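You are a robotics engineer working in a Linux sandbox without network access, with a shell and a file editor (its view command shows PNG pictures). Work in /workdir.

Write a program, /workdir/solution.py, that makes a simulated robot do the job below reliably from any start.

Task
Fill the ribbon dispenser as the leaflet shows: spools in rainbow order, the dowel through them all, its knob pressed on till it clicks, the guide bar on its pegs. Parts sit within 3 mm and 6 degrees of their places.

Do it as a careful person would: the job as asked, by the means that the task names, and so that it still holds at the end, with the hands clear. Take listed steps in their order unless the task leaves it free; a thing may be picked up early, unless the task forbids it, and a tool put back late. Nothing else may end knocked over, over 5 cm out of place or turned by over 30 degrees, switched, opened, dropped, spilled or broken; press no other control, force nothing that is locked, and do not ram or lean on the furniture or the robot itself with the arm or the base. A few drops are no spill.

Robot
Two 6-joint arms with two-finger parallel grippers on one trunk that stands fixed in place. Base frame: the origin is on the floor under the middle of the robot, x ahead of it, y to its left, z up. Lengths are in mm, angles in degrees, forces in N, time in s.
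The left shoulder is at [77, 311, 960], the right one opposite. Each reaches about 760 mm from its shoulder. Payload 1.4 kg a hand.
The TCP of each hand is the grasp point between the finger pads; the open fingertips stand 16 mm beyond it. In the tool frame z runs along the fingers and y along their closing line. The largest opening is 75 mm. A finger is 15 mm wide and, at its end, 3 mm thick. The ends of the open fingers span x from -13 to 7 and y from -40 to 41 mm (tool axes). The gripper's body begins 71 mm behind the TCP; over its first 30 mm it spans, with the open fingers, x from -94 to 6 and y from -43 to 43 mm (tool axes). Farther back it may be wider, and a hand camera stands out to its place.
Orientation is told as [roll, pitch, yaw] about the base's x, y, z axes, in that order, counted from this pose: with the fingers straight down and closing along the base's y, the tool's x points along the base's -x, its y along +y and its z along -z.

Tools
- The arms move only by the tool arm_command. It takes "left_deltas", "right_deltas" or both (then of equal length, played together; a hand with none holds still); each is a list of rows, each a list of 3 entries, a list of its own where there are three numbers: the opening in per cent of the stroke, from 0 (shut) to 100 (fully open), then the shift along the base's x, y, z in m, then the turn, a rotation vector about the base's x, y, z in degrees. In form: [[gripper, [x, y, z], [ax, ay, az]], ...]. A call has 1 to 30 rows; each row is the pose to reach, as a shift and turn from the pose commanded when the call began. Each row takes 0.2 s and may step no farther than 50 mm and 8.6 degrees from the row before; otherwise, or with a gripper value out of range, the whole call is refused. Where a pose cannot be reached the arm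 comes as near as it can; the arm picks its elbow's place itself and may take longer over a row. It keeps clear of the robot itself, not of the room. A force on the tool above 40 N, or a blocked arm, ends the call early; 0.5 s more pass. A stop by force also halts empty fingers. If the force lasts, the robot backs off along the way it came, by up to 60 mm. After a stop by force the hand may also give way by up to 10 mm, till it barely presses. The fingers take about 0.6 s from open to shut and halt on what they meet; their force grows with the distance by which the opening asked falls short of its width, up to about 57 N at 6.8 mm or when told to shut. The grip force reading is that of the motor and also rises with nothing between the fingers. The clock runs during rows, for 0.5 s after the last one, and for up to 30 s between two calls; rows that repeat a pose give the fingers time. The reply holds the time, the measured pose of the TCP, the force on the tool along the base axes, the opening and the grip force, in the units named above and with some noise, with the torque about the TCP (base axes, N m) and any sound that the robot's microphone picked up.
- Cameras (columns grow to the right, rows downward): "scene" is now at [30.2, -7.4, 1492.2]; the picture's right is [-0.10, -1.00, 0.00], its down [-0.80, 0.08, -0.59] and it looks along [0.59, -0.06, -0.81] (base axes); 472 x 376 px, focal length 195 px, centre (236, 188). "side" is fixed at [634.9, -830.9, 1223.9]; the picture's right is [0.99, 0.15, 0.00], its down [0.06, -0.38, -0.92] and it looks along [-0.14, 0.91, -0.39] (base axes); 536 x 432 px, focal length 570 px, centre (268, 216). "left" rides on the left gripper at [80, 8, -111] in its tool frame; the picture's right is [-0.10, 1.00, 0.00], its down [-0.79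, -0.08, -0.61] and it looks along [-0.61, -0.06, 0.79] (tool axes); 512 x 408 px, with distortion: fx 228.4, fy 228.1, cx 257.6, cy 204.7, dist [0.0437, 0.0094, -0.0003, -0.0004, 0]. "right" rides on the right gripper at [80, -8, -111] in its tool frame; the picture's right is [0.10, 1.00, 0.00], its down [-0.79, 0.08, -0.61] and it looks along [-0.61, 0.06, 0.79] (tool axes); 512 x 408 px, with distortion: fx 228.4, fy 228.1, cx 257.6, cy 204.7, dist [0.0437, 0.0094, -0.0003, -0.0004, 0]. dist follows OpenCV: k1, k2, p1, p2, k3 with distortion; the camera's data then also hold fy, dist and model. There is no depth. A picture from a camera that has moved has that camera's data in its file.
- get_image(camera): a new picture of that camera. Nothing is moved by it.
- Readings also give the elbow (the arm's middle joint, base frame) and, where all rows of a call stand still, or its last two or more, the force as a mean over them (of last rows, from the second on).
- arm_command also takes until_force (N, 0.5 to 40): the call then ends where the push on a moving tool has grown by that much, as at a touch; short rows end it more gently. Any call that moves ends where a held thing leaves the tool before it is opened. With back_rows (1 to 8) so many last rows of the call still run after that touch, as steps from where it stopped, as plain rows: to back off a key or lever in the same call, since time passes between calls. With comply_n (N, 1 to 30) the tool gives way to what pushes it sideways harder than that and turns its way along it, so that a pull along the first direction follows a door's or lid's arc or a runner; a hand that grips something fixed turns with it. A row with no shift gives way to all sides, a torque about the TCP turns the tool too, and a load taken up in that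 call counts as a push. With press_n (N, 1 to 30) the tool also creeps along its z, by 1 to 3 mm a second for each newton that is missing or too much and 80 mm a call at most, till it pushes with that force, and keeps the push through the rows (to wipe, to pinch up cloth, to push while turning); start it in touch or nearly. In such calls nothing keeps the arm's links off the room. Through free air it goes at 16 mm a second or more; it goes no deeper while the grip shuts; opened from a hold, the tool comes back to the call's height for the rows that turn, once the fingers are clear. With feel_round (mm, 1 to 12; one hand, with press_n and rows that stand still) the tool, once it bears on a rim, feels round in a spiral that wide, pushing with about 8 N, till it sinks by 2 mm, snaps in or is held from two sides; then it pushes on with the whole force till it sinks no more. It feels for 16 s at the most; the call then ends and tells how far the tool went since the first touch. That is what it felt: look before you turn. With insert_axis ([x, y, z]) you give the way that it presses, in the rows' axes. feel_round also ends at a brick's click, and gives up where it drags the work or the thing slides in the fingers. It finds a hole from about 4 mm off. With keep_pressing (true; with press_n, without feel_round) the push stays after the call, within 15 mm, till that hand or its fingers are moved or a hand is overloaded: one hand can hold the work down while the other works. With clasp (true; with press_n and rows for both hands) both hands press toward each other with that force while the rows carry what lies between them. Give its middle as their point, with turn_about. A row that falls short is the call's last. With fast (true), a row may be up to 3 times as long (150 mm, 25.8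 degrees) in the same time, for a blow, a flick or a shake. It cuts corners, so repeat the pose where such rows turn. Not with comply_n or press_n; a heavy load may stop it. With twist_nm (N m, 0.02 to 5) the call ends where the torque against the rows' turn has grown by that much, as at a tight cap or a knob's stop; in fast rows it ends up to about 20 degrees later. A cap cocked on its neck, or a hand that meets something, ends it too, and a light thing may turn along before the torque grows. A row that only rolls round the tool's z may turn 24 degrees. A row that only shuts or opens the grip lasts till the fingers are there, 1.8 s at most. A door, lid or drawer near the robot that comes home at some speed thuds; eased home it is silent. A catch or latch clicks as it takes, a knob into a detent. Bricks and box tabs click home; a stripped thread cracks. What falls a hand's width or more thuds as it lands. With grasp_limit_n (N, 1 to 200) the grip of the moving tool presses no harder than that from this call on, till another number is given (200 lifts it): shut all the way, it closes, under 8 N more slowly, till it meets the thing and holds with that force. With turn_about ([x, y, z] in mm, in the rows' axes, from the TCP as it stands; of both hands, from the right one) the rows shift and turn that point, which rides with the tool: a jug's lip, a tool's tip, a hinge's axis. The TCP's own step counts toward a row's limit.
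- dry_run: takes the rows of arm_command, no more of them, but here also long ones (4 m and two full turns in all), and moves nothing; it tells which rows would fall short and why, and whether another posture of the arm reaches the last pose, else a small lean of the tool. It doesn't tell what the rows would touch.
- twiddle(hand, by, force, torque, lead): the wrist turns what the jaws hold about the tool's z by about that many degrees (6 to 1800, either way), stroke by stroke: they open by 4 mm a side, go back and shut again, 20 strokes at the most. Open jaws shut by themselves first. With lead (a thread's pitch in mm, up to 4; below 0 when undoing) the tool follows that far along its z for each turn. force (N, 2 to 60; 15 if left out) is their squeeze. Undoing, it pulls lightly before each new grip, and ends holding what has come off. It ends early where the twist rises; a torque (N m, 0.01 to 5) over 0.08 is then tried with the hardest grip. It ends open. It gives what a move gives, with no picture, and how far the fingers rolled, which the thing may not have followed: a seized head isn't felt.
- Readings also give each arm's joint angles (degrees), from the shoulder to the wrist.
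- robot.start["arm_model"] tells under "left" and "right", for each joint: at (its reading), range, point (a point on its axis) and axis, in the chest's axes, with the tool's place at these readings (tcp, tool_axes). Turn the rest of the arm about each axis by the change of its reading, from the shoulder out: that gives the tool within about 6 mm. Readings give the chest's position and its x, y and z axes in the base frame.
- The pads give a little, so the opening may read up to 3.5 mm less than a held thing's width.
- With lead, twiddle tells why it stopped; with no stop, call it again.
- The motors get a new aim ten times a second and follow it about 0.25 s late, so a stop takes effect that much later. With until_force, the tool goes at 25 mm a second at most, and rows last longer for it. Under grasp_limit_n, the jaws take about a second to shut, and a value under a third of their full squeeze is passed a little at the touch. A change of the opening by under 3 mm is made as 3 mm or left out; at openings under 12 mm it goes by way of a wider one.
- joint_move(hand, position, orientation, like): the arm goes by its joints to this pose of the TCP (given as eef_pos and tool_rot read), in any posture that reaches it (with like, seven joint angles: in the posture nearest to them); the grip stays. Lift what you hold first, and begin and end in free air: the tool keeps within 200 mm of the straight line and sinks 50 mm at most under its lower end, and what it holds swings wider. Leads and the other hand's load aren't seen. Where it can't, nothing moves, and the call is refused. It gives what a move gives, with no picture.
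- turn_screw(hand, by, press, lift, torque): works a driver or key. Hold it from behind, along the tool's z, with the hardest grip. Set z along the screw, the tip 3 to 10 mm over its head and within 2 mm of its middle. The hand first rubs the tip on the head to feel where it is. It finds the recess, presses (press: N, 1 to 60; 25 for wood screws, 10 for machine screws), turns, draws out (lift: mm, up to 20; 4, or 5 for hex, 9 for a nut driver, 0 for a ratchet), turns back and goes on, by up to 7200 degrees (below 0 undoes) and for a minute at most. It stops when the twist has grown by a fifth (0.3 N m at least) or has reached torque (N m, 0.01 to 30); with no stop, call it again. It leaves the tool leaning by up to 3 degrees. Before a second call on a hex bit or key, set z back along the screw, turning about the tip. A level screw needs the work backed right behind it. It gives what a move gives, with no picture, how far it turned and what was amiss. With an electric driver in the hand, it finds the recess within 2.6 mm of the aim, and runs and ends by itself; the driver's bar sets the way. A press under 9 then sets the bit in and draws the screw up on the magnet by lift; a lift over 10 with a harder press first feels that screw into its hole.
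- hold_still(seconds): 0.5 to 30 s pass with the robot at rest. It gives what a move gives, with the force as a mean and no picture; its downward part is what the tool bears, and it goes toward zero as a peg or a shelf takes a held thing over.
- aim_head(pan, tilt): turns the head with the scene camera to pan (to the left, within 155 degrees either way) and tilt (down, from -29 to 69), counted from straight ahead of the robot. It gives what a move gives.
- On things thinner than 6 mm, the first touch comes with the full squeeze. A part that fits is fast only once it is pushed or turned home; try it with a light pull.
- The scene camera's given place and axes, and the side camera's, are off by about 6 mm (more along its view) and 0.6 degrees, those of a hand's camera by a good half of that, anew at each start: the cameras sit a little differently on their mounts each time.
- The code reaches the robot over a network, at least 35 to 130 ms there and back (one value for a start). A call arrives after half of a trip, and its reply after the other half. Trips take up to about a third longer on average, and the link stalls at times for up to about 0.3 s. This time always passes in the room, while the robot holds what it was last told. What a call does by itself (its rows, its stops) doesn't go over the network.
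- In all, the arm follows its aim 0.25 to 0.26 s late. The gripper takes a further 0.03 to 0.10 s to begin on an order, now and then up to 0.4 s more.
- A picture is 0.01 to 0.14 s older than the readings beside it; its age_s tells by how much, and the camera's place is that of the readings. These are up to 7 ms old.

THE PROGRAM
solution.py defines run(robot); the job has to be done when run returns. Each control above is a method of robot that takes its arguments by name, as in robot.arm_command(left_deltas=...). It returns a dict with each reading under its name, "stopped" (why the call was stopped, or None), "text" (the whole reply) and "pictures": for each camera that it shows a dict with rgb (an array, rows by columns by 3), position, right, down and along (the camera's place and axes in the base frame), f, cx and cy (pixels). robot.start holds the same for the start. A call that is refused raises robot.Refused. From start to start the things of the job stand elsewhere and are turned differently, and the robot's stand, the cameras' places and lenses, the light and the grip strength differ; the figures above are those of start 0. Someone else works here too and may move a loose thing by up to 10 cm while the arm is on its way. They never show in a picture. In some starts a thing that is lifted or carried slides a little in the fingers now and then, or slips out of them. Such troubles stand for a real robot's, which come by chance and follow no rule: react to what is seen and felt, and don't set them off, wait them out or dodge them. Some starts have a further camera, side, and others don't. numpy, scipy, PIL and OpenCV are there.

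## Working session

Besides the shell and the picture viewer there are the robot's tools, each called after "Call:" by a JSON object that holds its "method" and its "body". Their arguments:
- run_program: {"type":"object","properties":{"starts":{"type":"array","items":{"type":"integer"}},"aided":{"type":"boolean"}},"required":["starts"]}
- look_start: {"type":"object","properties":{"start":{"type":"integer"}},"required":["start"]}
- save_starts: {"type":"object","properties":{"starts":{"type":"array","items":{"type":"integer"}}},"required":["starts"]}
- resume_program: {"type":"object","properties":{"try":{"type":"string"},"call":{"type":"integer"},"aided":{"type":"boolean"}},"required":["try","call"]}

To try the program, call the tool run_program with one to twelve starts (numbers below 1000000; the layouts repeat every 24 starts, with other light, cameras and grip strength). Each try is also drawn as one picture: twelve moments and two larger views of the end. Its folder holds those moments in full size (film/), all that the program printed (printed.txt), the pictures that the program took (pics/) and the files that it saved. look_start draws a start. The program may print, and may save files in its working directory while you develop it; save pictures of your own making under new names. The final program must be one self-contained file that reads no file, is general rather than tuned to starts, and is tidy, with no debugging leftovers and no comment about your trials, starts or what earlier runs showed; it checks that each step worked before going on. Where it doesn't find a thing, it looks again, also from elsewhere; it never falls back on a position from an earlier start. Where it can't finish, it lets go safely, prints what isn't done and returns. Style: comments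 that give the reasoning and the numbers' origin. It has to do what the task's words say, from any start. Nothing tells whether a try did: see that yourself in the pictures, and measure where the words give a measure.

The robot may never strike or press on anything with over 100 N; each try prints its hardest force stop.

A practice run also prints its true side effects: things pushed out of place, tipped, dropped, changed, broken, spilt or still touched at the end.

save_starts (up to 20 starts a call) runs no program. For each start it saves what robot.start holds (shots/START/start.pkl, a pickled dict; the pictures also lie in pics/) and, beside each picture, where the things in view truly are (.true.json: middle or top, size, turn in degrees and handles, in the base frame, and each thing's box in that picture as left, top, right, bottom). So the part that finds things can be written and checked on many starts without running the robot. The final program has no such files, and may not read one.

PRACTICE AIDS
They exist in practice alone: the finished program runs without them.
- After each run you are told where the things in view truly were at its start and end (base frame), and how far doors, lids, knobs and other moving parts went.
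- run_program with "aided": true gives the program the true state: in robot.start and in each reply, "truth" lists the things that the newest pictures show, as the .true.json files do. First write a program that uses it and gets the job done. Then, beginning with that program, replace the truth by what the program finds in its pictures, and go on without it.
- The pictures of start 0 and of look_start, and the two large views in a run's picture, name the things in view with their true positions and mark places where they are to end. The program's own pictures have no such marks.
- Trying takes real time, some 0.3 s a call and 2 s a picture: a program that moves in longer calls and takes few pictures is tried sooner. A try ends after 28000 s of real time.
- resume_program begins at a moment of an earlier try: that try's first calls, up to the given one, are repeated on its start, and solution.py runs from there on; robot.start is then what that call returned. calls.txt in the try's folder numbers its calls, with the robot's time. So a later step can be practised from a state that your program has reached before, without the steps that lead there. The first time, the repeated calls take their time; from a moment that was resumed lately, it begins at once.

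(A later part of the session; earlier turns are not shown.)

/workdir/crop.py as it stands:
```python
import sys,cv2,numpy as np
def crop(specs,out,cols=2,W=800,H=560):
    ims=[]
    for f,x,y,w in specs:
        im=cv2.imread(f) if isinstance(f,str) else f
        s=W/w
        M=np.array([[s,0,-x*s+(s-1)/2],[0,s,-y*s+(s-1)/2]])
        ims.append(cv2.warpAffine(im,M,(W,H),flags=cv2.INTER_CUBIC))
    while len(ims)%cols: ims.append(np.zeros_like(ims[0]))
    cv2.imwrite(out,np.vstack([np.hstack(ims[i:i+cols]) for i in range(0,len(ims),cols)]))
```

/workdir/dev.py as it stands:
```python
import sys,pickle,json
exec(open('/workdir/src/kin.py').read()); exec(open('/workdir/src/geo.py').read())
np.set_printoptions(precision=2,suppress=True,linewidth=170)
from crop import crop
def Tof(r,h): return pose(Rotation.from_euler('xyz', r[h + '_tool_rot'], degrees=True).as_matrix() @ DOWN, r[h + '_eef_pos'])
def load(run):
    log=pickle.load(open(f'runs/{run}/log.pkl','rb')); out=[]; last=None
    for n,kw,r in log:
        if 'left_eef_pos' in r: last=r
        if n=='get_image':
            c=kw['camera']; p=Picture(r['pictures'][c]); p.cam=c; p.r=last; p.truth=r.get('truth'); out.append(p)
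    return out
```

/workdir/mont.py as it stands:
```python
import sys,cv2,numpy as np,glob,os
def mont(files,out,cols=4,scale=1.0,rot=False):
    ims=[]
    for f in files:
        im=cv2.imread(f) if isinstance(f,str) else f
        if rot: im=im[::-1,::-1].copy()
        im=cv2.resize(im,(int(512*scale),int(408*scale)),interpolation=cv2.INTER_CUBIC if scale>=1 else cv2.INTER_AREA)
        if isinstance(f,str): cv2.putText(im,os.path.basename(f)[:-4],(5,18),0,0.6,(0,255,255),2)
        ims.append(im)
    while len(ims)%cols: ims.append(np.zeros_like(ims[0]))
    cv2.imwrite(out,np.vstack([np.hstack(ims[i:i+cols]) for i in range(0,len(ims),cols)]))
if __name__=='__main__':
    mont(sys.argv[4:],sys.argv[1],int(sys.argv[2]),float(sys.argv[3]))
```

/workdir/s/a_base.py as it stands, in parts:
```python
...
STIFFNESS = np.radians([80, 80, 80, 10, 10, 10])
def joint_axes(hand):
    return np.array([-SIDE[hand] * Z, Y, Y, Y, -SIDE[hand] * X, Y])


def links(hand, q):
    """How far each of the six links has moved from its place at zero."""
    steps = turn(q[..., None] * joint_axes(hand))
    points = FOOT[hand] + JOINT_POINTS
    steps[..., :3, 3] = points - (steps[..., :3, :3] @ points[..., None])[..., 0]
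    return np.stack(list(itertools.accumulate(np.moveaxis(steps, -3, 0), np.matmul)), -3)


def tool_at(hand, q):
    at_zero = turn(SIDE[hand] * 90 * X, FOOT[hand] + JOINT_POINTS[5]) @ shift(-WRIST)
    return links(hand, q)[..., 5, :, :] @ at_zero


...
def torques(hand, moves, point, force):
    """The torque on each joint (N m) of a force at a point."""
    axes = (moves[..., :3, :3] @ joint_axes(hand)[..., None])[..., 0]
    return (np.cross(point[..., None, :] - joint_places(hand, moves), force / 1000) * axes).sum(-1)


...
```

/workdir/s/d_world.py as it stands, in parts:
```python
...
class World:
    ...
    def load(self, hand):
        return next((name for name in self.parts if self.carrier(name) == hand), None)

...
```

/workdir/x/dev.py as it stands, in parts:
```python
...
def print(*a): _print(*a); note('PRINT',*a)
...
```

```bash
cd /workdir && cat s/i_job.py && cat x/all1.py x/dev.py build.py
```

```text
# ------------------------------------------------------------------------------------------ job

class Job(Hands):
    """The leaflet's steps."""

    def off_home(self, name):
        """How many mm and degrees a part is from its place in the cradle."""
        place = inv(HOMES[name]) @ self.world.between('cradle', name)
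        tilt = angle(place[:3, 0] * (1 if name in ('dowel', 'knob') else np.sign(place[0, 0])), X)
        return norm(place[:3, 3]), max(tilt, angle(place[:3, 2], Z) if name == 'bar' else 0)

    def in_place(self, name):
        """A spool that isn't down in its slot lies on a divider, which is 19 mm higher."""
        if not self.world.knows(name) or self.world.carrier(name) != 'cradle':
            return False
        return (np.array(self.off_home(name)) < ((6, 9) if name in RAINBOW else (2.5, 4))).all()

    def fetch(self, name, hands=tuple(SIDE)):
        """Takes a part in a grasp with which it can also be put in."""
        options = []
        for hand, grasps in itertools.product(hands, GRASPS[kind(name)]):
            takings, poses = self.planner.takings(hand, name, grasps, [OTHER[hand]])
            if takings.max() > -np.inf:
                ratings = np.minimum(takings, self.planner.settings(hand, name, grasps, [OTHER[hand]])[0]) - grasps.costs
                options.append((ratings.max(), hand, grasps.width, poses[ratings.argmax()]))
        rating, hand, width, grasp = max(options, key=lambda option: option[0], default=(-np.inf, None, None, None))
        if rating == -np.inf:
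            raise Failed(f'no grasp for the {name}')
        self.park(OTHER[hand])
        self.take(hand, name, width, grasp)

    def seat_for(self, hand, name):
        """The best of the part's like poses in the cradle, for the way in which it is held."""
        held = Grasps(round(self.world.opening[hand] + 1.2), self.world.between(name, hand)[None], 0)
        ratings, seats = self.planner.settings(hand, name, held, [OTHER[hand]], ease=2)
        if ratings[0] == -np.inf:
            raise Failed(f'the {name} can not be put in as it is held')
        return seats[0]

    def carrying(self, hand, place):
        """The tool's pose that brings its load to a pose in the cradle's frame."""
        return self.world.pose('cradle') @ place @ self.world.between(self.world.load(hand), hand)

    def lay_spool(self, hand, name):
        world, seat = self.world, self.seat_for(hand, name)
        # On the way down it keeps to the middle between the end plate and its neighbours.
        slot = seat[0, 3]
        walls = [-PLATE[0] - 11.1, PLATE[0] + 11.1] + [HOMES[spool][0, 3] for spool in RAINBOW if self.in_place(spool)]
        aside = sum(min([34] + [side * (wall - slot) for wall in walls if side * (wall - slot) > 0]) * side for side in (-1, 1)) / 2

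        def goal(x=aside, z=BORE[2] + 64):
            return self.carrying(hand, moved(seat, [x, 0, z - seat[2, 3]]))

        self.approach(hand, 'cradle', goal)
        seat = self.seat_for(hand, name)
        try:
            self.slide(hand, goal(aside, BORE[2] + 25))
            self.look(hand, 'cradle', name)
            if abs(aside) > 1:
                self.slide(hand, goal(0, BORE[2] + 24))
            self.slide(hand, goal(0, seat[2, 3]), 8)
        except Failed:
            if world.load(hand):
                self.slide(hand, goal())
            raise
        width = world.opening[hand]
        world.put(name, 'cradle', moved(world.pose(name), (HOMES[name] - world.between('cradle', name))[2, 3] * Z), spread(2, 4))
        world.nudge('cradle', 1, 0.5)
        self.let_go(hand, width + 7)
        self.confirm(name, self.look(hand, name))
        if self.in_place(name):
            world.put(name, 'cradle', world.pose('cradle') @ HOMES[name], spread([0.6, 0.3, 0.3], 1.5))

    def watch(self, eye, name, point, on_part, on_cradle, busy):
        """The idle hand looks at a fit, across the direction in which a point of the part is least sure."""
        world = self.world
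        spreads, axes = np.linalg.eigh(self.doubt_in_cradle(name, point))
        axis, weight = world.pose('cradle')[:3, :3] @ axes[:, -1], np.clip(2 * np.sqrt(spreads[-1]) - 0.8, 0, 1.5)
        groups = [apply(world.pose(name), on_part), apply(world.pose('cradle'), on_cradle)]
        for staying in (0.45, -0.5, -1):
            def liking(q, rays):
                way = norm(q - world.q[eye])
                return staying * (way < 1 + 20 * (staying < 0)) - way / 800 - weight * (rays @ axis) ** 2

            self.travel(eye, self.viewpoint(eye, groups, 190, liking, busy)[0])
            if 'cradle' in self.study(self.rig.picture(eye), ('cradle', name)):
                return
        self.confirm('cradle', False)

    def dowel_out(self):
        """How far the dowel still has to go."""
        return self.world.between('cradle', 'dowel')[0, 3] - HOMES['dowel'][0, 3]

    def pin_dowel(self):
        """The holes that the dowel has entered leave it only so much play."""
        world, out = self.world, self.dowel_out()
        for x, entered in ((87, 184), (-87, 10)):
            if out < entered + 9:
                world.pin(lambda state: shift(-BORE) @ inv(world.pose('cradle', state)) @ world.pose('dowel', state) @ shift((x - 102 - out) * X),
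                          [1000] + [0.5 if out < entered - 2 else 1.2] * 2)

    def watch_dowel(self, hand, seat, to):
        world, out = self.world, self.dowel_out()
        outside = np.outer([1, 0.8, 0.4], -np.clip(out + 5, 14, 204) * X) + 5 * seat[2, :3]
        busy = [world.readings_for(hand, self.carrying(hand, moved(seat, at * X))) for at in (out, to)]
        self.watch(OTHER[hand], 'dowel', DOWEL_TIP * X if out > 193 else 0 * X, outside, [[87, 11, 68], [30, 11, 65], [-20, 11, 65]], busy)
        self.pin_dowel()
        return self.dowel_out()

    def work_in(self, hand, catch, centre):
        world = self.world
        before = catch + 2.5 - self.dowel_out()
        legs = [(2, [before, 0, 0, 0, 0, 0])]
        if centre:
            legs += [(2, [before, 0, 0, 0, 0, (-1) ** i * swing]) for i, swing in enumerate(np.arange(2.4, 0.7, -0.2))]
        legs += [(2, [before, 0, 0, 0, 0, 0]), (4, [before - 5, 0, 0, 0, -1.2, 0]), (12, [before - 7, 0, 0, 0, 1.2, 0]), (12, [before - 8.5, 0, 0, 0, -1.2, 0]),
                 (3, [before - 8.5, 0, 0, 0, 0, 0])]
        self.wiggle(hand, world.tool(hand)[:3, 3], course(*legs))

    def start_dowel(self, hand):
        world, name, tip = self.world, 'dowel', DOWEL_TIP * X
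        seat = self.seat_for(hand, name)

        def goal(out, up=0):
            return self.carrying(hand, moved(seat, [out, 0, up]))

        self.look(hand, name)
        self.come(hand, goal(230, 30))
        self.look(hand, name)
        self.watch_dowel(hand, seat, 200)
        self.slide(hand, goal(206))
        for _ in range(4):
            for _ in range(3):
                self.look(hand, name)
                self.watch_dowel(hand, seat, 170)
                if np.trace(self.doubt_in_cradle(name, tip)[1:, 1:]) < 0.9 ** 2:
                    break
            self.slide(hand, goal(201), 4)
            self.trim(hand, goal(201), apply(world.between(hand, name), [tip]), 1.5)
            self.slide(hand, goal(189), 3, 15)
            world.add_doubt('cradle', spread([3, 1.5, 0], [0, 0, 1.5]))
            if self.watch_dowel(hand, seat, 130) < 193:
                return seat
            self.slide(hand, goal(206))
        raise Failed('the tip did not find the hole')

    def push_dowel(self, hand, seat, end):
        world = self.world
        for to, catch in ((178, 184), (125, None), (75, None), (26, None), (15, None), (4, 10), (0, None)):
            to = max(to, end)
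            for tried in range(6):
                before = self.dowel_out()
                if before < to + (4 if to else 1.5):
                    break
                if catch:
                    self.work_in(hand, catch, True)
                elif tried:
                    self.work_in(hand, before, False)
                else:
                    self.slide(hand, self.carrying(hand, moved(seat, to * X)), min(2 + (before - to) / 8, 8), 15)
                world.add_doubt('cradle', spread([2 + (before - to) / 5, 1.5, 0], [0, 0, 1.5]))
                self.watch_dowel(hand, seat, max(to - 60, 0))
            else:
                raise Failed(f'the dowel is stuck {self.dowel_out():.0f} mm short')

    def leave_dowel(self, hand):
        world, out = self.world, self.dowel_out()
        world.put('dowel', 'cradle', world.pose('cradle') @ moved(HOMES['dowel'], [out, 0, -0.7]), spread([1.5, 0.3, 0.3], 0.15 if out < 9 else 1))
        self.let_go(hand, world.opening[hand] + 10)
        self.look(hand, 'dowel')

    def take_head(self, hands, push):
        """Grips the head of the dowel that lies in the cradle. Returns the hand."""
        world, grasps, options = self.world, GRASPS['dowel'][0], []
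        axis = world.pose('cradle')[:3, 0]
        for hand in hands:
            ratings, poses = self.planner.takings(hand, 'dowel', grasps, [OTHER[hand]] * (not push), [-self.dowel_out() * axis], -push * axis)
            ratings = ratings - grasps.costs
            options.append((ratings.max(), hand, poses[ratings.argmax()]))
        rating, hand, grasp = max(options, key=lambda option: option[0])
        if rating == -np.inf:
            raise Failed("no grasp for the dowel's head")
        if not push:
            self.park(OTHER[hand])
        self.close_on(hand, 'dowel', grasps.width, grasp)
        self.hold(hand, 'dowel')
        world.nudge('cradle', 1.5, 1.5)
        self.look(hand, 'cradle')
        self.pin_dowel()
        return hand

    def thread_dowel(self, hand, name):
        world = self.world
        seat = self.start_dowel(hand)
        end = self.planner.shortfall(Grasps(round(world.opening[hand] + 1.2), world.between(name, hand)[None], 0))[0]
        end = max(end, 26) if end > 2 else 0
        self.push_dowel(hand, seat, end)
        if end:
            self.leave_dowel(hand)
            hand = self.take_head(SIDE, 0)
            spin = twist_of(world.between('cradle', name))[3]
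            self.push_dowel(hand, HOMES[name] @ turn(spin * X), 0)
        self.leave_dowel(hand)

    def knob_out(self):
        """How far the knob still has to go on the dowel."""
        return -204 - self.world.between('dowel', 'knob')[0, 3]

    def meet_knob(self, hand, name):
        world, other, seat = self.world, OTHER[hand], self.seat_for(hand, name)

        def goal(out, up=0):
            return self.carrying(hand, moved(seat, [-out, 0, up - 0.7]))

        self.approach(hand, 'cradle', lambda: goal(40, 25))
        self.slide(hand, goal(26))
        self.look(hand, name)
        for _ in range(3):
            self.watch(other, name, 10 * X, [12 * X, 7 * X + 11 * seat[2, :3]], [[-102, 11, 41], [-87, 11, 68], [-30, 11, 65]], [])
            if np.trace(self.doubt_in_cradle(name, 10 * X)) < 0.7 ** 2:
                break
        self.take_head([other], PRESS)
        self.look(hand, name)
        self.slide(hand, goal(16), 4)
        self.look(hand, name)
        return goal

    def set_bar(self, hand, name):
        world, seat = self.world, self.seat_for(hand, name)

        def goal(up):
            return self.carrying(hand, moved(seat, up * Z))

        def watch():
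            self.watch(OTHER[hand], name, 70 * X, [[x, 0, 10] for x in (-80, -50, 50, 80)], [[x, 11, 68] for x in (-87, 0, 87)], [world.readings_for(hand, goal(0))])

        self.approach(hand, 'cradle', lambda: goal(60))
        self.slide(hand, goal(16))
        for _ in range(3):
            self.look(hand, name)
            watch()
            if np.trace(self.doubt_in_cradle(name, 70 * X)) < 0.6 ** 2:
                break
        return goal, watch

    def doubt_in_cradle(self, name, point):
        """The covariance of a part's point along the cradle's axes."""
        world, axes = self.world, self.world.between('cradle', name)[:3, :3]
        return axes @ world.doubt(lambda x: inv(world.pose('cradle', x)) @ world.pose(name, x) @ shift(point)) @ axes.T

    def fit(self, name):
        world = self.world
        for _ in range(6):
            try:
                if self.in_place(name):
                    return True
                for part in ('cradle', name):
                    if world.misses[part] == 1 and not self.inspect(part):
                        world.lose(part)
                    self.search([part])
                if world.carrier(name) not in SIDE:
                    self.fetch(name)
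                {'spool': self.lay_spool, 'dowel': self.thread_dowel}[kind(name)](world.carrier(name), name)
            except Failed as why:
                print(f'{name}: {why}')
        return self.in_place(name)

    def begin(self):
        for picture in list(self.rig.pictures.values()):
            self.study(picture)
        self.search(list(SHAPES))


def tr(job,name):
    return ' '.join(map(str,fitstate(job,0,0,name,{'dowel':DOWEL_TIP*X,'knob':10*X,'bar':70*X}[name])))
def dowel_exp(job,robot):
    w=job.world
    job.fetch('dowel'); hand=w.carrier('dowel'); seat=job.start_dowel(hand)
    end=job.planner.shortfall(Grasps(round(w.opening[hand]+1.2),w.between('dowel',hand)[None],0))[0]; note('end',end)
    if end>2:
        job.push_dowel(hand,seat,max(end,26)); job.leave_dowel(hand); hand=job.take_head(SIDE,0); seat=HOMES['dowel']@turn(twist_of(w.between('cradle','dowel'))[3]*X)
    job.push_dowel(hand,seat,15); checkpoint(job,'d15')
    for k in range(4):
        c=w.pose('cradle')[:3,3].copy(); n=robot.n
        job.push_dowel(hand,seat,4); print('far shoulder calls',robot.n-n,'drag %.1f'%norm(w.pose('cradle')[:3,3]-c))
        if k<3:
            job.wiggle(hand,w.tool(hand)[:3,3],course((6,[11,0,0,0,0,0]),(3,[11,(-1)**k,0,0,0.4*(k-1),1.5*(-1)**k])))
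            w.add_doubt('cradle',spread([2,1.5,0],[0,0,1.5])); job.watch_dowel(hand,seat,0)
    job.push_dowel(hand,seat,0); job.leave_dowel(hand); print('dowel',job.off_home('dowel')); checkpoint(job,'dowel')
def knob_exp(job,robot):
    w=job.world; rig=job.rig
    job.fetch('knob',['left']); hand='left'; other='right'
    goal=job.meet_knob(hand,'knob'); checkpoint(job,'met')
    def see():
        w.add_doubt('cradle',spread([3,1.5,0],[0,0,1.5])); job.look(hand,'cradle'); job.pin_dowel(); job.look(other,'cradle'); note('knob_out %.1f'%job.knob_out(),tr(job,'knob'),'|',tr(job,'dowel'),'F',rig.force(hand),rig.force(other))
        return job.knob_out()
    see(); job.slide(hand,goal(14),3); job.trim(hand,goal(14),np.zeros((1,3)),0.7); job.slide(hand,goal(7),2,15); o=see()
    for k in range(4):
        if o<10: break
        job.slide(hand,goal(14),3,15); y=[0,0.8,-0.8,0][k]
        job.wiggle(hand,w.tool(hand)[:3,3],course((3,[0,y,-3.5,0,0,0]),(3,[6,y,-3.5,0,0,0]),(10,[8,y,3.5,0,0,0]),(10,[9,y,-3.5,0,0,0]),(3,[9,y,0,0,0,0]))); o=see()
    checkpoint(job,'engaged'); print('knob out',o,k)
    if o<11:
        rests={h:w.q[h].copy() for h in SIDE}; T0={h:w.tool(h) for h in SIDE}; ax=w.pose('cradle')[:3,0]
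        for F in (2,4,6,9,12,15,19,24,30):
            st=rig.press(rests,{hand:F*ax,other:-F*ax},6)
            for h in SIDE:
                d=w.tool(h)@inv(T0[h]); R=w.pose('cradle')[:3,:3]
                note('press',F,h[0],'moved',((w.tool(h)-T0[h])[:3,3]@R).round(1),(turn_of(d)@R).round(1),'F',(rig.force(h)@R).round(1),'cmd off %.0f'%norm((rig.aim[h]-tool_at(h,w.q[h]))[:3,3]),'knob_out %.1f'%job.knob_out())
            o=see()
            if st or 'click' in rig.reply['text']: break
            if any('click' in r['text'] for _,_,_,r in robot.log[-4:]): break
        print('pressed',F,st,o)
        rig.press({h:w.q[h].copy() for h in SIDE},{h:0*X for h in SIDE},12); see()
    job.leave_dowel(other); job.park(other)
    w.put('knob','cradle',w.pose('knob'),spread(1.5,2)); job.let_go(hand,32); job.look(hand,'knob'); print('knob',job.off_home('knob')); checkpoint(job,'knob')
def bar_exp(job,robot):
    w=job.world; rig=job.rig
    job.fetch('bar'); hand=w.carrier('bar'); goal,watch=job.set_bar(hand,'bar'); checkpoint(job,'barup')
    for k in range(4):
        job.slide(hand,goal(13),3); job.trim(hand,goal(13),apply(w.between(hand,'bar'),[[70,0,0],[-70,0,0]]),0.8); note(tr(job,'bar'))
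        job.slide(hand,goal(4),2,15); w.nudge('cradle',1,0.5); watch(); up=w.between('cradle','bar')[2,3]-18; print('bar up %.1f'%up)
        if up<7: break
        a=np.arange(56)*2*np.pi/14; r=np.minimum(np.arange(56)/8,1)*np.linspace(5,2,56)
        job.wiggle(hand,w.pose('bar')[:3,3],np.c_[r*np.cos(a),r*np.sin(a),-np.minimum(np.arange(56),4),0*a,0*a,0.6*np.sin(a*2.7)]); w.nudge('cradle',3,1.5); watch(); up=w.between('cradle','bar')[2,3]-18; print('bar up %.1f after spiral'%up)
        if up<7: break
    job.slide(hand,goal(-1),2,15); watch()
    w.put('bar','cradle',w.pose('bar'),spread(1.5,2)); job.let_go(hand,24); job.look(hand,'bar'); print('bar',job.off_home('bar')); checkpoint(job,'bar')
def experiment(job,robot):
    if not RESUME:
        job.begin()
        for n in RAINBOW:
            ok=job.fit(n); print(n,ok,np.round(job.off_home(n),1))
        checkpoint(job,'spools')
    for f in (dowel_exp,knob_exp,bar_exp):
        try: f(job,robot)
        except Failed as e:
            print(f.__name__,'FAILED',e)
            if any(job.world.load(h) for h in SIDE): break
import pickle,time,traceback,os,zlib,base64
np.set_printoptions(precision=2,suppress=True,linewidth=190)
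NAMES={'dispenser cradle':'cradle','guide bar':'bar','end knob':'knob','spool dowel':'dowel',**{c+' satin spool':c for c in RAINBOW}}
class Logged:
    def __init__(s,robot):
        s.r=robot; s.start=robot.start; s.Refused=robot.Refused; s.log=[]; s.n=0; s.clock=0; s.truth={}
    def __getattr__(s,n):
        def f(**kw):
            r=getattr(s.r,n)(**kw); s.n+=1; s.clock=r.get('clock',s.clock)
            s.truth.update({NAMES[t['name']]:t for t in r.get('truth',[]) if t['name'] in NAMES})
            s.log.append((s.n,n,kw,{k:v for k,v in r.items() if k!='pictures'})); 
            odd=[l for l in r['text'].split('\n') if l.strip() and not l.startswith(('clock','left','right','chest','head pan'))]
            if n=='arm_command' and (r['stopped'] or odd): note('  REPLY',r['stopped'],odd,[k for k in r if not k.startswith(('clock','left','right','chest','head pan'))])
            return r
        return f
LOG=[]; LOOKS=[]; STATE={}; T0=time.time()
def note(*a):
    R=STATE['robot']; LOG.append('%3d %5.0fs '%(R.n,R.clock)+' '.join(str(x) for x in a))
def world_state(w): return copy.deepcopy({k:v for k,v in vars(w).items()})
def checkpoint(job,tag):
    st={'world':world_state(job.world),'room':{k:v for k,v in vars(job.room).items() if k!='world'},'rig':{k:v for k,v in vars(job.rig).items() if k not in('world','robot','pictures','reply')},
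        'job':{k:v for k,v in vars(job).items() if k not in('world','rig','room','planner')},'n':STATE['robot'].n}
    pickle.dump(st,open(f'cp_{tag}.pkl','wb')); note('CHECKPOINT',tag)
def restore(robot,st):
    job=Job.__new__(Job); w=World.__new__(World); vars(w).update(st['world'])
    job.world=w; job.rig=Rig.__new__(Rig); vars(job.rig).update(st['rig'],world=w,robot=robot,pictures={},reply=robot.start)
    job.room=Room.__new__(Room); vars(job.room).update(st['room'],world=w); job.planner=Planner(job.room); vars(job).update(st['job']); robot.n=st['n']
    return job
_study=World.study; _accept=World.accept; ACC=[]
def accept(w,hand,name,s):
    ACC.append('%s %.2f/%d%s'%(name[:3],s.share,s.count,'' if (k:=w.learn(hand,name,s)[2])<15 else ' !%.0f'%k)); _accept(w,hand,name,s)
def study(w,p,wanted=()):
    ACC.clear(); raw=p.rgb.astype(np.uint8); t=time.time(); before=world_state(w); seen=_study(w,p,wanted)
    note('look#%d'%len(LOOKS),p.hand[0],wanted or '',', '.join(ACC),*['MISS '+n for n in wanted if n not in seen],*['m:%s%d'%(n,k) for n,k in w.misses.items() if k],'(%.1fs)'%(time.time()-t))
    LOOKS.append(dict(hand=p.hand,png=cv2.imencode('.png',raw)[1],matrix=p.matrix,dist=p.dist,before=before,after=world_state(w),wanted=wanted,truth=dict(STATE['robot'].truth),n=STATE['robot'].n)); return seen
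World.study=study; World.accept=accept
def traced(cls,name,after=None):
    f=getattr(cls,name)
    def g(s,*a,**k):
        if not after: note(name,*[x for x in a if isinstance(x,(str,int,float,list))])
        r=f(s,*a,**k)
        if after: note(name,*after(s,r,*a,**k))
        return r
    setattr(cls,name,g)
def terr(w,hand,T):
    e=twist_of(inv(T)@w.tool(hand)); return [hand[0],'err',(T[:3,:3]@e[:3]).round(1),'%.1f°'%norm(e[3:])]
for n in 'search inspect approach close_on let_go fetch park'.split(): traced(Job,n)
traced(Job,'slide',lambda s,r,hand,T,*a,**k: terr(s.world,hand,T)+['F',s.rig.force(hand)])
traced(Rig,'shake',lambda s,r,hand,q,*a,**k: [hand[0],'dq',(s.world.q[hand]-q).round(2),(tool_at(hand,s.world.q[hand])-tool_at(hand,q))[:3,3].round(1)])
traced(Rig,'set_grip',lambda s,r,hand,o,**k: [hand[0],o,'->',r])
traced(Job,'seat_for',lambda s,r,hand,name: [name,'held',twist_of(s.world.between(hand,name))[:3].round(1),'axis',s.world.between(hand,name)[:3,0].round(2),'seat',r[:3,3].round(0)])
_print=print
def print(*a): _print(*a); note('PRINT',*a)
def run(robot):
    robot=Logged(robot); STATE['robot']=robot; job=None
    try:
        job=restore(robot,pickle.loads(zlib.decompress(base64.b85decode(RESUME)))) if RESUME else Job(robot)
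        experiment(job,robot)
    except Exception: print(traceback.format_exc())
    finally:
        if job: checkpoint(job,'end')
        open('log.txt','w').write('\n'.join(LOG)+'\n'); pickle.dump(LOOKS,open('looks.pkl','wb')); pickle.dump(robot.log,open('log.pkl','wb')); pickle.dump(MOVES,open('moves.pkl','wb'))
        _print('real %.0fs, %d looks, %d calls'%(time.time()-T0,len(LOOKS),robot.n))
MOVES=[]; _command=Rig.command
def command(s,aims,ways,**k):
    r=_command(s,aims,ways,**k); w=s.world
    for h in ways:
        MOVES.append(dict(n=STATE['robot'].n,hand=h,cmd=joints_at(h,aims[h][-1]),rows=len(aims[h]),way=ways[h],q=w.q[h].copy(),load=w.load(h),held=w.between(h,w.load(h)) if w.load(h) else None,path=joints_at(h,aims[h])))
    return r
Rig.command=command
traced(Job,'wiggle',lambda s,r,hand,*a,**k: [hand[0],'short %.1f'%r,'F',s.rig.force(hand)])
def fitstate(job,r,eye,name,point,*a):
    w=job.world; D=w.between('cradle',name); t=STATE['robot'].truth; out=[name,'out %.1f'%(D[0,3]-HOMES[name][0,3]),'org',(D[:3,3]-HOMES[name][:3,3])[1:].round(1),'tip',(apply(D,point)-HOMES[name][:3,3])[1:].round(1),'sd',np.sqrt(np.diag(job.doubt_in_cradle(name,point))).round(2),'cradle',w.pose('cradle')[:2,3].round(1)]
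    if name in t and 'cradle' in t:
        C=turn(t['cradle']['yaw']*Z,[*t['cradle']['centre'][:2],740]); out+=['TRUE',(apply(inv(C),t[name]['centre'])-HOMES[name][:3,3]+(98*X if name=='dowel' else 0)).round(1)]
    return out
traced(Job,'watch',fitstate)
traced(Job,'viewpoint',lambda s,r,hand,pts,*a,**k: [hand[0],'worth %.2f'%r[1],'moves %.0f'%norm(r[0]-s.world.q[hand]),'eye',(apply(s.world.tool(hand,q=r[0]),LENS[hand][:3,3])-np.vstack(pts).mean(0))@s.world.pose('cradle')[:3,:3] if 'cradle' in s.world.parts else ''])
import glob,sys,zlib,base64
args=sys.argv[1:]; cp=[a for a in args if a.endswith('.pkl')]; extra=[a for a in args if a.endswith('.py')]
src=''.join(open(f).read() for f in sorted(glob.glob('/workdir/s/[a-y]_*.py')))
if extra:
    src+=''.join('\n\n'+open(f).read() for f in ['/workdir/x/dev.py']+extra)
    src+='\nRESUME=%r\n'%(base64.b85encode(zlib.compress(open(cp[0],'rb').read())) if cp else None)
    if cp:
        import pickle; print('resume at call',pickle.load(open(cp[0],'rb'))['n'])
else: src+=open('/workdir/s/z_run.py').read()
open('/workdir/solution.py','w').write(src.rstrip('\n')+'\n'); compile(src,'solution.py','exec'); print(src.count('\n'),'lines')
```

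```bash
cd /workdir && ls runs | tail -8 && for s in 0 1 3; do echo == $s; grep -n "REPLY\|PRINT" runs/013_start$s/log.txt | cut -c1-420 | tail -22; done; cat fake.py | head -80
```

```text
010_start0
010_start1
010_start3
011_start0
012_start0
013_start0
013_start1
013_start3
== 0
34: 26    66s PRINT red True [0. 0.]
62: 47   106s PRINT orange True [0. 0.]
87: 63   136s PRINT yellow True [0. 0.]
112: 82   172s PRINT green True [0. 0.]
137:102   213s PRINT blue True [0. 0.]
162:121   247s PRINT purple True [0. 0.]
238:176   373s PRINT far shoulder calls 4 drag 2.8
247:181   394s PRINT far shoulder calls 3 drag 2.9
264:193   448s PRINT far shoulder calls 10 drag 11.7
273:198   469s PRINT far shoulder calls 3 drag 2.1
282:203   481s PRINT dowel (np.float64(1.1831395839570173), np.float64(0.008652405116830363))
329:241   548s PRINT knob out 8.654055313144568 1
360:260   577s   REPLY None ['heard: snap'] ['stopped', 'text', 'heard', 'truth', 'pictures']
371:266   586s   REPLY stopped in row 8 (left hand): the arm was blocked; the commanded pose is now the measured one ['stops so far: 1', 'stopped in row 8 (left hand): the arm was blocked; the commanded pose is now the measured one'] ['stopped', 'text', 'stops so far', 'stopped in row 8 (left hand)', 'truth', 'pictures']
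377:268   586s PRINT pressed 30 stopped in row 8 (left hand): the arm was blocked; the commanded pose is now the measured one 2.2273969775932017
378:269   592s   REPLY None ['stops so far: 1'] ['stopped', 'text', 'stops so far', 'truth', 'pictures']
383:272   595s   REPLY None ['stops so far: 1'] ['stopped', 'text', 'stops so far', 'truth', 'pictures']
385:273   596s   REPLY None ['stops so far: 1'] ['stopped', 'text', 'stops so far', 'truth', 'pictures']
386:274   597s   REPLY None ['stops so far: 1'] ['stopped', 'text', 'stops so far', 'truth', 'pictures']
387:274   597s PRINT knob_exp FAILED the right hand was held up 8 mm short
== 1
41: 45   126s PRINT red True [0. 0.]
66: 62   158s PRINT orange True [0. 0.]
91: 80   196s PRINT yellow True [0. 0.]
116: 96   224s PRINT green True [0. 0.]
141:114   261s PRINT blue True [0. 0.]
166:130   290s PRINT purple True [0. 0.]
219:172   384s PRINT dowel_exp FAILED the left hand was held up 347 mm short
224:174   390s PRINT knob_exp FAILED a move was refused: row 1 steps farther than a row can; nothing moved
229:174   390s PRINT bar_exp FAILED a move was refused: row 1 steps farther than a row can; nothing moved
== 3
38: 37    91s PRINT red True [0. 0.]
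63: 56   130s PRINT orange True [0. 0.]
88: 72   159s PRINT yellow True [0. 0.]
113: 88   190s PRINT green True [0. 0.]
138:107   228s PRINT blue True [0. 0.]
163:125   268s PRINT purple True [0. 0.]
230:180   402s PRINT far shoulder calls 3 drag 1.2
243:188   437s PRINT far shoulder calls 6 drag 2.6
248:190   444s PRINT far shoulder calls 0 drag 0.0
257:196   466s PRINT far shoulder calls 4 drag 0.8
266:201   478s PRINT dowel (np.float64(2.188886114752767), np.float64(0.00869732153240634))
320:241   560s PRINT knob out 6.7186986946310014 1
351:260   595s   REPLY None ['heard: snap'] ['stopped', 'text', 'heard', 'truth', 'pictures']
362:266   604s   REPLY stopped in row 8 (right hand): the arm was blocked; the commanded pose is now the measured one ['stops so far: 1', 'stopped in row 8 (right hand): the arm was blocked; the commanded pose is now the measured one'] ['stopped', 'text', 'stops so far', 'stopped in row 8 (right hand)', 'truth', 'pictures']
368:268   604s PRINT pressed 30 stopped in row 8 (right hand): the arm was blocked; the commanded pose is now the measured one -1.23329388702183
369:269   610s   REPLY None ['stops so far: 1'] ['stopped', 'text', 'stops so far', 'truth', 'pictures']
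374:272   614s   REPLY None ['stops so far: 1'] ['stopped', 'text', 'stops so far', 'truth', 'pictures']
376:273   616s   REPLY None ['stops so far: 1'] ['stopped', 'text', 'stops so far', 'truth', 'pictures']
377:274   617s   REPLY None ['stops so far: 1'] ['stopped', 'text', 'stops so far', 'truth', 'pictures']
378:274   617s PRINT knob_exp FAILED the right hand was held up 10 mm short
"""fake.py layouts [exp.py] : the program's logic on a robot without errors, contacts or pictures"""
from core import *
exec(open('x/dev.py').read().split('_study=World.study')[0])
class Refused(Exception): pass
class Fake:
    Refused=Refused
    def __init__(s,n):
        s.start=pickle.load(open(f'shots/{n}/start.pkl','rb')); s.T={h:Tof(s.start,h) for h in SIDE}; s.op={h:75. for h in SIDE}; s.clock=0; s.n=0; s.truth={}; s.log=[]; s.rows=0
    def reply(s):
        r={'clock':s.clock,'stopped':None,'text':'click' if getattr(s,'click',0) else ''}; s.click=0
        for h in SIDE:
            T=s.T[h]@inv(FINGERS_DOWN); r.update({h+'_eef_pos':T[:3,3],h+'_tool_rot':Rotation.from_matrix(T[:3,:3]).as_euler('xyz',degrees=True),h+'_opening':s.op[h],h+'_wrist_force':np.zeros(3)})
        return r
    def arm_command(s,**k):
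        s.n+=1; w=s.job.world
        for h in SIDE:
            rows=k.get(h+'_deltas')
            if rows:
                assert 1<=len(rows)<=30,len(rows)
                a=np.array([[0,0,0]]+[r[1] for r in rows])*1000; b=np.array([[0,0,0]]+[r[2] for r in rows])
                assert norm(np.diff(a,axis=0)).max()<50 and norm(np.diff(b,axis=0)).max()<8.6,('step',norm(np.diff(a,axis=0)).max(),norm(np.diff(b,axis=0)).max())
                if not getattr(s,'pressing',0): s.T[h]=pose(turn(b[-1])[:3,:3]@s.job.rig.aim[h][:3,:3],s.job.rig.aim[h][:3,3]+a[-1])
                o=rows[-1][0]*.75
                if o<1 and s.op[h]>1 and not w.load(h) and s.job.rig.grip[h]==0:
                    p=s.T[h][:3,3]+8*s.T[h][:3,2]; n=min(w.parts,key=lambda n:SHAPES[n].distance(apply(inv(w.pose(n)),p[None]),500)[0])
                    s.op[h]={'spool':54,'knob':22,'bar':16,'cradle':60,'dowel':22 if norm(w.pose('dowel')[:3,3]-p)<25 else 9}[kind(n)]-1.2
                elif o>=1: s.op[h]=o
                n=len(rows)
        s.clock+=0.2*n+0.8; return s.reply()
    def get_image(s,camera): s.n+=1; s.clock+=1.5; return {'pictures':s.start['pictures']}
LAG[:]=0
for k in WEIGHTS: WEIGHTS[k]=(0,WEIGHTS[k][1])
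def fstudy(w,p,wanted=()):
    cam=w.camera(p.hand); seen=set(); sc=w.scene()
    for n in w.parts:
        pts=apply(w.pose(n),SHAPES[n].skin[::3]); c=apply(inv(cam),pts); uv=p.project(c); ok=(c[:,2]>40)&(uv>5).all(1)&(uv<p.size-5).all(1)&(norm(c)<700)
        if ok.any():
            own=cast(cam[:3,3],unit(pts[ok]-cam[:3,3]),sc)[2]
            if (own==n).sum()>0.08*min(len(pts),100): seen.add(n); w.misses[n]=0
    w.P*=0.05; p.blind=np.zeros(p.size[::-1],np.float32); note('look',p.hand[0],wanted or '',*['MISS '+n for n in wanted if n not in seen]); return seen
World.study=fstudy
_press=Rig.press
def fpress(s,rests,forces,*a,**k):
    s.robot.pressing=1; s.robot.click=max(norm(f) for f in forces.values())>11; r=_press(s,rests,forces,*a,**k); s.robot.pressing=0; return r
Rig.press=fpress
src=open('x/dev.py').read(); exec(src[src.index('def traced'):src.index('def run(robot)')]); exec(src[src.index('def fitstate'):])
def checkpoint(job,tag): note('CHECKPOINT',tag)
RESUME=None
if len(sys.argv)>2: exec(open(sys.argv[2]).read())
for n in eval(sys.argv[1]+',') if ',' in sys.argv[1] or sys.argv[1].isdigit() else eval(sys.argv[1]):
    robot=Fake(n); STATE['robot']=robot; LOG.clear(); job=Job(robot); robot.job=job; w0,_=layout_world(n); w=job.world; t0=time.time()
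    for k in w0.parts: w.put(k,'table',w0.pose(k),spread(0.5,0.5)); job.room.admit(k)
    w.bedded=set(w0.bedded); _print('--- layout',n)
    try: experiment(job,robot)
    except Exception: print(traceback.format_exc())
    _print('sim %.0fs real %.0fs calls %d'%(robot.clock,time.time()-t0,robot.n),flush=True); open(f'/tmp/fake{n}.txt','w').write('\n'.join(LOG)+'\n')
```

```bash
cd /workdir && export OMP_NUM_THREADS=1 && cat core.py && cat > /tmp/q.py <<'E'
import pickle,numpy as np
L=pickle.load(open('runs/013_start1/log.pkl','rb'))
for n,f,kw,r in L:
    if 'out of reach' in r['text']:
        print(n,f,list(r.keys())); print(r['text'][:1500]); print(len(list(kw.values())[0])); print()
L=pickle.load(open('runs/013_start0/log.pkl','rb'))
for n,f,kw,r in L:
    if n in (260,266): print(r['text']); print({k:v for k,v in r.items() if k not in('text','truth')})
E
python3 - < /tmp/q.py
```

```text
import sys,pickle,json,time,glob,os
for f in sorted(glob.glob('/workdir/s/[a-y]_*.py')): exec(compile(open(f).read(),f,'exec'))
np.set_printoptions(precision=2,suppress=True,linewidth=190)
from mont import mont
from crop import crop
def Tof(r,h): return pose(Rotation.from_euler('xyz', r[h + '_tool_rot'], degrees=True).as_matrix(), r[h + '_eef_pos'])@FINGERS_DOWN
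def draw(w,p,S=2,blind=True):
    im=np.clip(p.rgb,0,255).astype(np.uint8)[...,::-1].copy()
    if blind:
        e=cv2.morphologyEx(p.blind,cv2.MORPH_GRADIENT,np.ones((2,2)))>0; im[e]=(255,0,255)
    im=cv2.resize(im,None,fx=S,fy=S,interpolation=cv2.INTER_CUBIC); cam=w.camera(p.hand); sc=w.scene()
    for n in w.parts:
        pts=w.probes(p,n,cam,sc)[0]
        if len(pts):
            for u in p.project(apply(inv(cam)@sc[n][1],pts)): cv2.circle(im,tuple(np.round((u*S+(S-1)/2)*8).astype(int)),7,(0,255,0),-1,cv2.LINE_AA,3)
    return im
NAMES={'dispenser cradle':'cradle','guide bar':'bar','end knob':'knob','spool dowel':'dowel',**{c+' satin spool':c for c in RAINBOW}}
def middle(w,n):
    return apply(w.pose(n),{'cradle':[0,0,33.5],'dowel':[-98,0,0]}.get(n,[0,0,0]))
def pics(run):
    """yields (hand, data, readings{hand:q}, openings) for each picture of a log"""
    log=pickle.load(open(f'runs/{run}/log.pkl','rb')); last=log[0][2]
    truth={NAMES[t['name']]:t for _,_,r in log for t in r.get('truth',[]) if t['name'] in NAMES}
    out=[(h,last['pictures'][h],last) for h in SIDE]
    for n,kw,r in log:
        if 'left_eef_pos' in r: last=r
        if n=='get_image' and kw['camera'] in SIDE: out.append((kw['camera'],r['pictures'][kw['camera']],last))
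    return out,truth
def feed(w,r):
    for h in SIDE:
        q=joints_at(h,Tof(r,h)); w.arm_moved(h,q,np.clip(w.way[h]+(q-w.q[h])/0.5,-1,1)); w.opening[h]=r[h+'_opening']
RUNS=['009_start%d'%i for i in (1,2,3,4,5,6,8,9,16,19)]
DEBUG=lambda *a:None
def truth_world(P,tr):
    w=World({h:Tof(P[0][2],h) for h in SIDE})
    for n,t in tr.items():
        c=np.array(t['centre']); yaw=t['yaw']
        if n=='cradle': T=turn(yaw*Z,[*c[:2],740])
        elif n=='bar': T=turn(yaw*Z,c)
        elif n=='knob': T=turn(90*Y,c)
        elif n=='dowel': continue
        else:
            a,b=('green','red') if n in('green','red','purple') else ('blue','yellow')
            d=np.array(tr[a]['centre'])-tr[b]['centre']; T=turn(np.degrees(np.arctan2(d[1],d[0]))*Z,c)
        w.put(n,'table',T,along(T,spread([0.5,0.5,0.3],[.3,.3,1])))
        if n in RAINBOW: w.bedded.add(n)
    return w
def layout_world(s):
    tr=pickle.load(open('/workdir/layouts.pkl','rb'))[s]; r=pickle.load(open(f'/workdir/shots/{s}/start.pkl','rb'))
    tr={n:t for n,t in tr.items() if n in SHAPES}
    if 'orange' not in tr: tr['orange']={'centre':2*np.array(tr['blue']['centre'])-tr['yellow']['centre'],'yaw':0}
    w=truth_world([(0,0,r)],tr); T=turn((tr['dowel']['yaw']-27)*Z,tr['dowel']['centre'])@shift(98*X); w.put('dowel','table',T,spread(1,1)); w.bedded.add('dowel')
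    room=Room(w)
    for n in w.parts: room.widen(apply(w.pose(n),SHAPES[n].corners))
    room.widen(apply(w.pose('cradle'),[[340,11,37],[-150,11,37]]))
    return w,room
171 arm_command ['stopped', 'text', 'clock', 'left_eef_pos', 'left_tool_rot', 'left_wrist_force', 'left_torque', 'left_opening', 'left_gripper_force', 'left_joint angles', 'left_elbow', 'left hand out of reach, approached as far as the arm can', 'right_eef_pos', 'right_tool_rot', 'right_wrist_force', 'right_torque', 'right_opening', 'right_gripper_force', 'right_joint angles', 'right_elbow', "left joints allow a turn about the tool's z of", 'chest position', 'chest axes', 'head pan, tilt', 'truth']
clock: 382.4
left_eef_pos: [524.8, 173.2, 936.3]
left_tool_rot: [-15.3, 6.1, 63.7]
left_wrist_force: [2.7, -1.1, 0.4]
left_torque: [0.0, -0.01, 0.02]
left_opening: 59.3
left_gripper_force: 0.0
left_joint angles: [6.7, 39.3, 0.0, 64.7, 63.4, 79.4, 72.4]
left_elbow: [246.0, 277.9, 1164.0]
left hand out of reach, approached as far as the arm can: row 3 (row 3: the arm would meet the other arm; short by 24.0 mm and 4.0 degrees)
right_eef_pos: [476.9, 68.8, 828.1]
right_tool_rot: [-31.8, -5.9, 92.6]
right_wrist_force: [0.3, 1.5, 0.3]
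right_torque: [-0.02, -0.01, 0.04]
right_opening: 30.7
right_gripper_force: 0.0
right_joint angles: [50.2, 55.4, 0.0, 64.6, 33.6, 109.2, -45.3]
right_elbow: [212.0, -118.2, 1110.1]
left joints allow a turn about the tool's z of: [0.0, -40.0]
chest position: [-0.1, -0.1, 959.9]
chest axes: [[1.0, 0.0, 0.0], [0.0, 1.0, 0.0], [0.0, 0.0, 1.0]]
head pan, tilt: [12.5, 60.3]
14

172 arm_command ['stopped', 'text', 'clock', 'left_eef_pos', 'left_tool_rot', 'left_wrist_force', 'left_torque', 'left_opening', 'left_gripper_force', 'left_joint angles', 'left_elbow', 'left hand out of reach, approached as far as the arm can', 'right_eef_pos', 'right_tool_rot', 'right_wrist_force', 'right_torque', 'right_opening', 'right_gripper_force', 'right_joint angles', 'right_elbow', "left joints allow a turn about the tool's z of", 'chest position', 'chest axes', 'head pan, tilt', 'truth']
clock: 384.3
left_eef_pos: [636.7, 130.7, 925.9]
left_tool_rot: [-20.8, 9.2, 86.8]
left_wrist_force: [-0.6, 0.2, 0.3]
left_torque: [0.02, 0.0, -0.04]
left_opening: 59.3
left_gripper_force: 0.2
left_joint angles: [10.6, 67.7, 0.0, 17.3, 73.0, 84.1, 100.2]
left_elbow: [320.1, 251.0, 1059.9]
left hand out of reach, approached as far as the arm can: row 7 (row 7: the arm can't take that pose from this posture; short by 6.0 mm and 1.0 degrees)
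right_eef_pos: [476.8, 68.7, 828.1]
right_tool_rot: [-31.8, -5.9, 92.6]
right_wrist_force: [0.4, 0.0, -0.3]
right_torque: [-0.04, 0.0, 0.02]
right_opening: 30.7
right_gripper_force: 0.2
right_joint angles: [50.2, 55.4, 0.0, 64.6, 33.6, 109.2, -45.3]
right_elbow: [212.0, -118.2, 1110.1]
left joints allow a turn about the tool's z of: [0.0, -10.0]
chest position: [-0.1, -0.1, 959.9]
chest axes: [[1.0, 0.0, 0.0], [0.0, 1.0, 0.0], [0.0, 0.0, 1.0]]
head pan, tilt: [12.5, 60.3]
18

clock: 577.4
left_eef_pos: [598.1, 158.1, 784.8]
left_tool_rot: [-54.9, 28.0, 37.4]
left_wrist_force: [2.6, 14.7, 1.6]
left_mean force: [3.49, 14.86, 0.46]
left_torque: [0.02, -0.07, 0.17]
left_opening: 20.3
left_gripper_force: 56.6
left_joint angles: [-1.9, 72.0, 0.0, 62.0, 19.3, 34.6, 64.4]
left_elbow: [331.1, 309.1, 1041.9]
right_eef_pos: [543.1, -34.4, 785.0]
right_tool_rot: [22.0, -39.2, 57.6]
right_wrist_force: [-3.6, -16.0, -0.7]
right_mean force: [-4.73, -16.25, -0.26]
right_torque: [-0.06, 0.05, -0.04]
right_opening: 20.6
right_gripper_force: 56.8
right_joint angles: [19.6, 67.7, 0.0, 49.1, 45.3, 49.0, -39.2]
right_elbow: [309.1, -211.1, 1060.1]
left joints allow a turn about the tool's z of: [190.0, -50.0]
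right joints allow a turn about the tool's z of: [40.0, -80.0]
chest position: [-0.2, -0.0, 960.0]
chest axes: [[1.0, 0.0, 0.0], [0.0, 1.0, 0.0], [0.0, 0.0, 1.0]]
head pan, tilt: [-5.5, 54.0]
heard: snap
{'stopped': None, 'clock': 577.4, 'left_eef_pos': [598.1, 158.1, 784.8], 'left_tool_rot': [-54.9, 28.0, 37.4], 'left_wrist_force': [2.6, 14.7, 1.6], 'left_mean force': [3.49, 14.86, 0.46], 'left_torque': [0.02, -0.07, 0.17], 'left_opening': 20.3, 'left_gripper_force': 56.6, 'left_joint angles': [-1.9, 72.0, 0.0, 62.0, 19.3, 34.6, 64.4], 'left_elbow': [331.1, 309.1, 1041.9], 'right_eef_pos': [543.1, -34.4, 785.0], 'right_tool_rot': [22.0, -39.2, 57.6], 'right_wrist_force': [-3.6, -16.0, -0.7], 'right_mean force': [-4.73, -16.25, -0.26], 'right_torque': [-0.06, 0.05, -0.04], 'right_opening': 20.6, 'right_gripper_force': 56.8, 'right_joint angles': [19.6, 67.7, 0.0, 49.1, 45.3, 49.0, -39.2], 'right_elbow': [309.1, -211.1, 1060.1], "left joints allow a turn about the tool's z of": [190.0, -50.0], "right joints allow a turn about the tool's z of": [40.0, -80.0], 'chest position': [-0.2, -0.0, 960.0], 'chest axes': [[1.0, 0.0, 0.0], [0.0, 1.0, 0.0], [0.0, 0.0, 1.0]], 'head pan, tilt': [-5.5, 54.0], 'heard': 'snap'}
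clock: 586.3
left_eef_pos: [603.1, 162.4, 783.9]
left_tool_rot: [-54.2, 26.9, 38.5]
left_wrist_force: [1.8, 2.6, 0.3]
left_mean force: [7.41, 24.12, 0.37]
left_torque: [-0.17, 0.0, -0.01]
left_opening: 20.3
left_gripper_force: 56.3
left_joint angles: [-2.1, 72.2, 0.0, 61.1, 19.6, 35.9, 64.3]
left_elbow: [331.0, 310.0, 1040.9]
right_eef_pos: [541.9, -39.9, 783.4]
right_tool_rot: [21.1, -37.3, 57.2]
right_wrist_force: [-2.1, -2.9, -0.2]
right_mean force: [-4.83, -25.1, 0.72]
right_torque: [0.16, -0.06, -0.01]
right_opening: 20.6
right_gripper_force: 57.5
right_joint angles: [19.6, 67.4, 0.0, 49.4, 46.1, 50.9, -38.7]
right_elbow: [308.1, -210.8, 1061.1]
left joints allow a turn about the tool's z of: [190.0, -50.0]
right joints allow a turn about the tool's z of: [160.0, -80.0]
chest position: [-0.2, -0.0, 960.0]
chest axes: [[1.0, 0.0001, 0.0], [-0.0001, 1.0, 0.0], [0.0, 0.0, 1.0]]
head pan, tilt: [-5.5, 54.0]
stops so far: 1
stopped in row 8 (left hand): the arm was blocked; the commanded pose is now the measured one
{'stopped': 'stopped in row 8 (left hand): the arm was blocked; the commanded pose is now the measured one', 'clock': 586.3, 'left_eef_pos': [603.1, 162.4, 783.9], 'left_tool_rot': [-54.2, 26.9, 38.5], 'left_wrist_force': [1.8, 2.6, 0.3], 'left_mean force': [7.41, 24.12, 0.37], 'left_torque': [-0.17, 0.0, -0.01], 'left_opening': 20.3, 'left_gripper_force': 56.3, 'left_joint angles': [-2.1, 72.2, 0.0, 61.1, 19.6, 35.9, 64.3], 'left_elbow': [331.0, 310.0, 1040.9], 'right_eef_pos': [541.9, -39.9, 783.4], 'right_tool_rot': [21.1, -37.3, 57.2], 'right_wrist_force': [-2.1, -2.9, -0.2], 'right_mean force': [-4.83, -25.1, 0.72], 'right_torque': [0.16, -0.06, -0.01], 'right_opening': 20.6, 'right_gripper_force': 57.5, 'right_joint angles': [19.6, 67.4, 0.0, 49.4, 46.1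, 50.9, -38.7], 'right_elbow': [308.1, -210.8, 1061.1], "left joints allow a turn about the tool's z of": [190.0, -50.0], "right joints allow a turn about the tool's z of": [160.0, -80.0], 'chest position': [-0.2, -0.0, 960.0], 'chest axes': [[1.0, 0.0001, 0.0], [-0.0001, 1.0, 0.0], [0.0, 0.0, 1.0]], 'head pan, tilt': [-5.5, 54.0], 'stops so far': 1, 'stopped in row 8 (left hand)': 'the arm was blocked; the commanded pose is now the measured one'}
```

```bash
cd /workdir && export OMP_NUM_THREADS=1 && cat > /tmp/q.py <<'E'
from core import *
for run in ('013_start0','013_start3'):
    L={n:r for n,f,kw,r in pickle.load(open(f'runs/{run}/log.pkl','rb'))}; M=pickle.load(open(f'runs/{run}/moves.pkl','rb'))
    A=[];B=[];N=[]
    for m in M:
        r=L[m['n']]; h=m['hand']
        F=np.array(r.get(h+'_mean force',r[h+'_wrist_force'])); tq=np.array(r[h+'_torque']); q=m['q']; mv=links(h,q)
        axes=(mv[:,:3,:3]@joint_axes(h)[...,None])[...,0]
        tau=torques(h,mv,tool_at(h,q)[:3,3],F)+axes@tq
        A.append(tau);B.append(m['cmd']-q);N.append((m['n'],h,h+'_mean force' in r))
    A=np.array(A);B=np.array(B); ok=np.array([n[0]<266 for n in N])
    print(run,'mean force present',np.mean([n[2] for n in N]))
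    for j in range(6):
        k=(A[ok,j]@B[ok,j])/(B[ok,j]@B[ok,j]); print(j,'K %.1f Nm/rad'%np.degrees(k),'resid deg %.2f'%np.std(A[ok,j]/k-B[ok,j]),'rms B %.2f'%np.sqrt(np.mean(B[ok,j]**2)))
    for a,b,n in zip(A,B,N):
        if n[0]>=266: print(n,(-a/STIFFNESS).round(2),b.round(2))
E
python3 - < /tmp/q.py
```

```text
013_start0 mean force present 0.0
0 K -17.0 Nm/rad resid deg 1.01 rms B 0.23
1 K 1.0 Nm/rad resid deg 19.31 rms B 0.57
2 K -7.6 Nm/rad resid deg 3.10 rms B 0.75
3 K 1.2 Nm/rad resid deg 13.44 rms B 0.51
4 K -1.0 Nm/rad resid deg 5.16 rms B 0.29
5 K -1.3 Nm/rad resid deg 2.43 rms B 0.28
(273, 'right', False) [-0.17 -0.02  0.01  0.16  0.13 -0.03] [-0.24 -1.01  1.09  0.77  2.42  0.65]
(274, 'right', False) [-0.08 -0.1  -0.19 -1.27 -0.05 -0.13] [-0.09 -0.35  1.08  0.13  2.4   0.57]
013_start3 mean force present 0.0
0 K -11.7 Nm/rad resid deg 1.47 rms B 0.17
1 K 0.4 Nm/rad resid deg 48.03 rms B 0.49
2 K -5.2 Nm/rad resid deg 4.32 rms B 0.58
3 K -3.4 Nm/rad resid deg 4.82 rms B 0.43
4 K -0.9 Nm/rad resid deg 7.25 rms B 0.29
5 K -1.6 Nm/rad resid deg 1.87 rms B 0.28
(273, 'right', False) [-0.02  0.03  0.07  0.14 -0.31 -0.1 ] [-0.39 -0.13  0.35 -0.51  2.22  0.01]
(274, 'right', False) [ 0.04  0.01  0.09  0.2  -0.38 -0.13] [-0.3  -0.02 -0.14  0.34  2.    0.06]
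```

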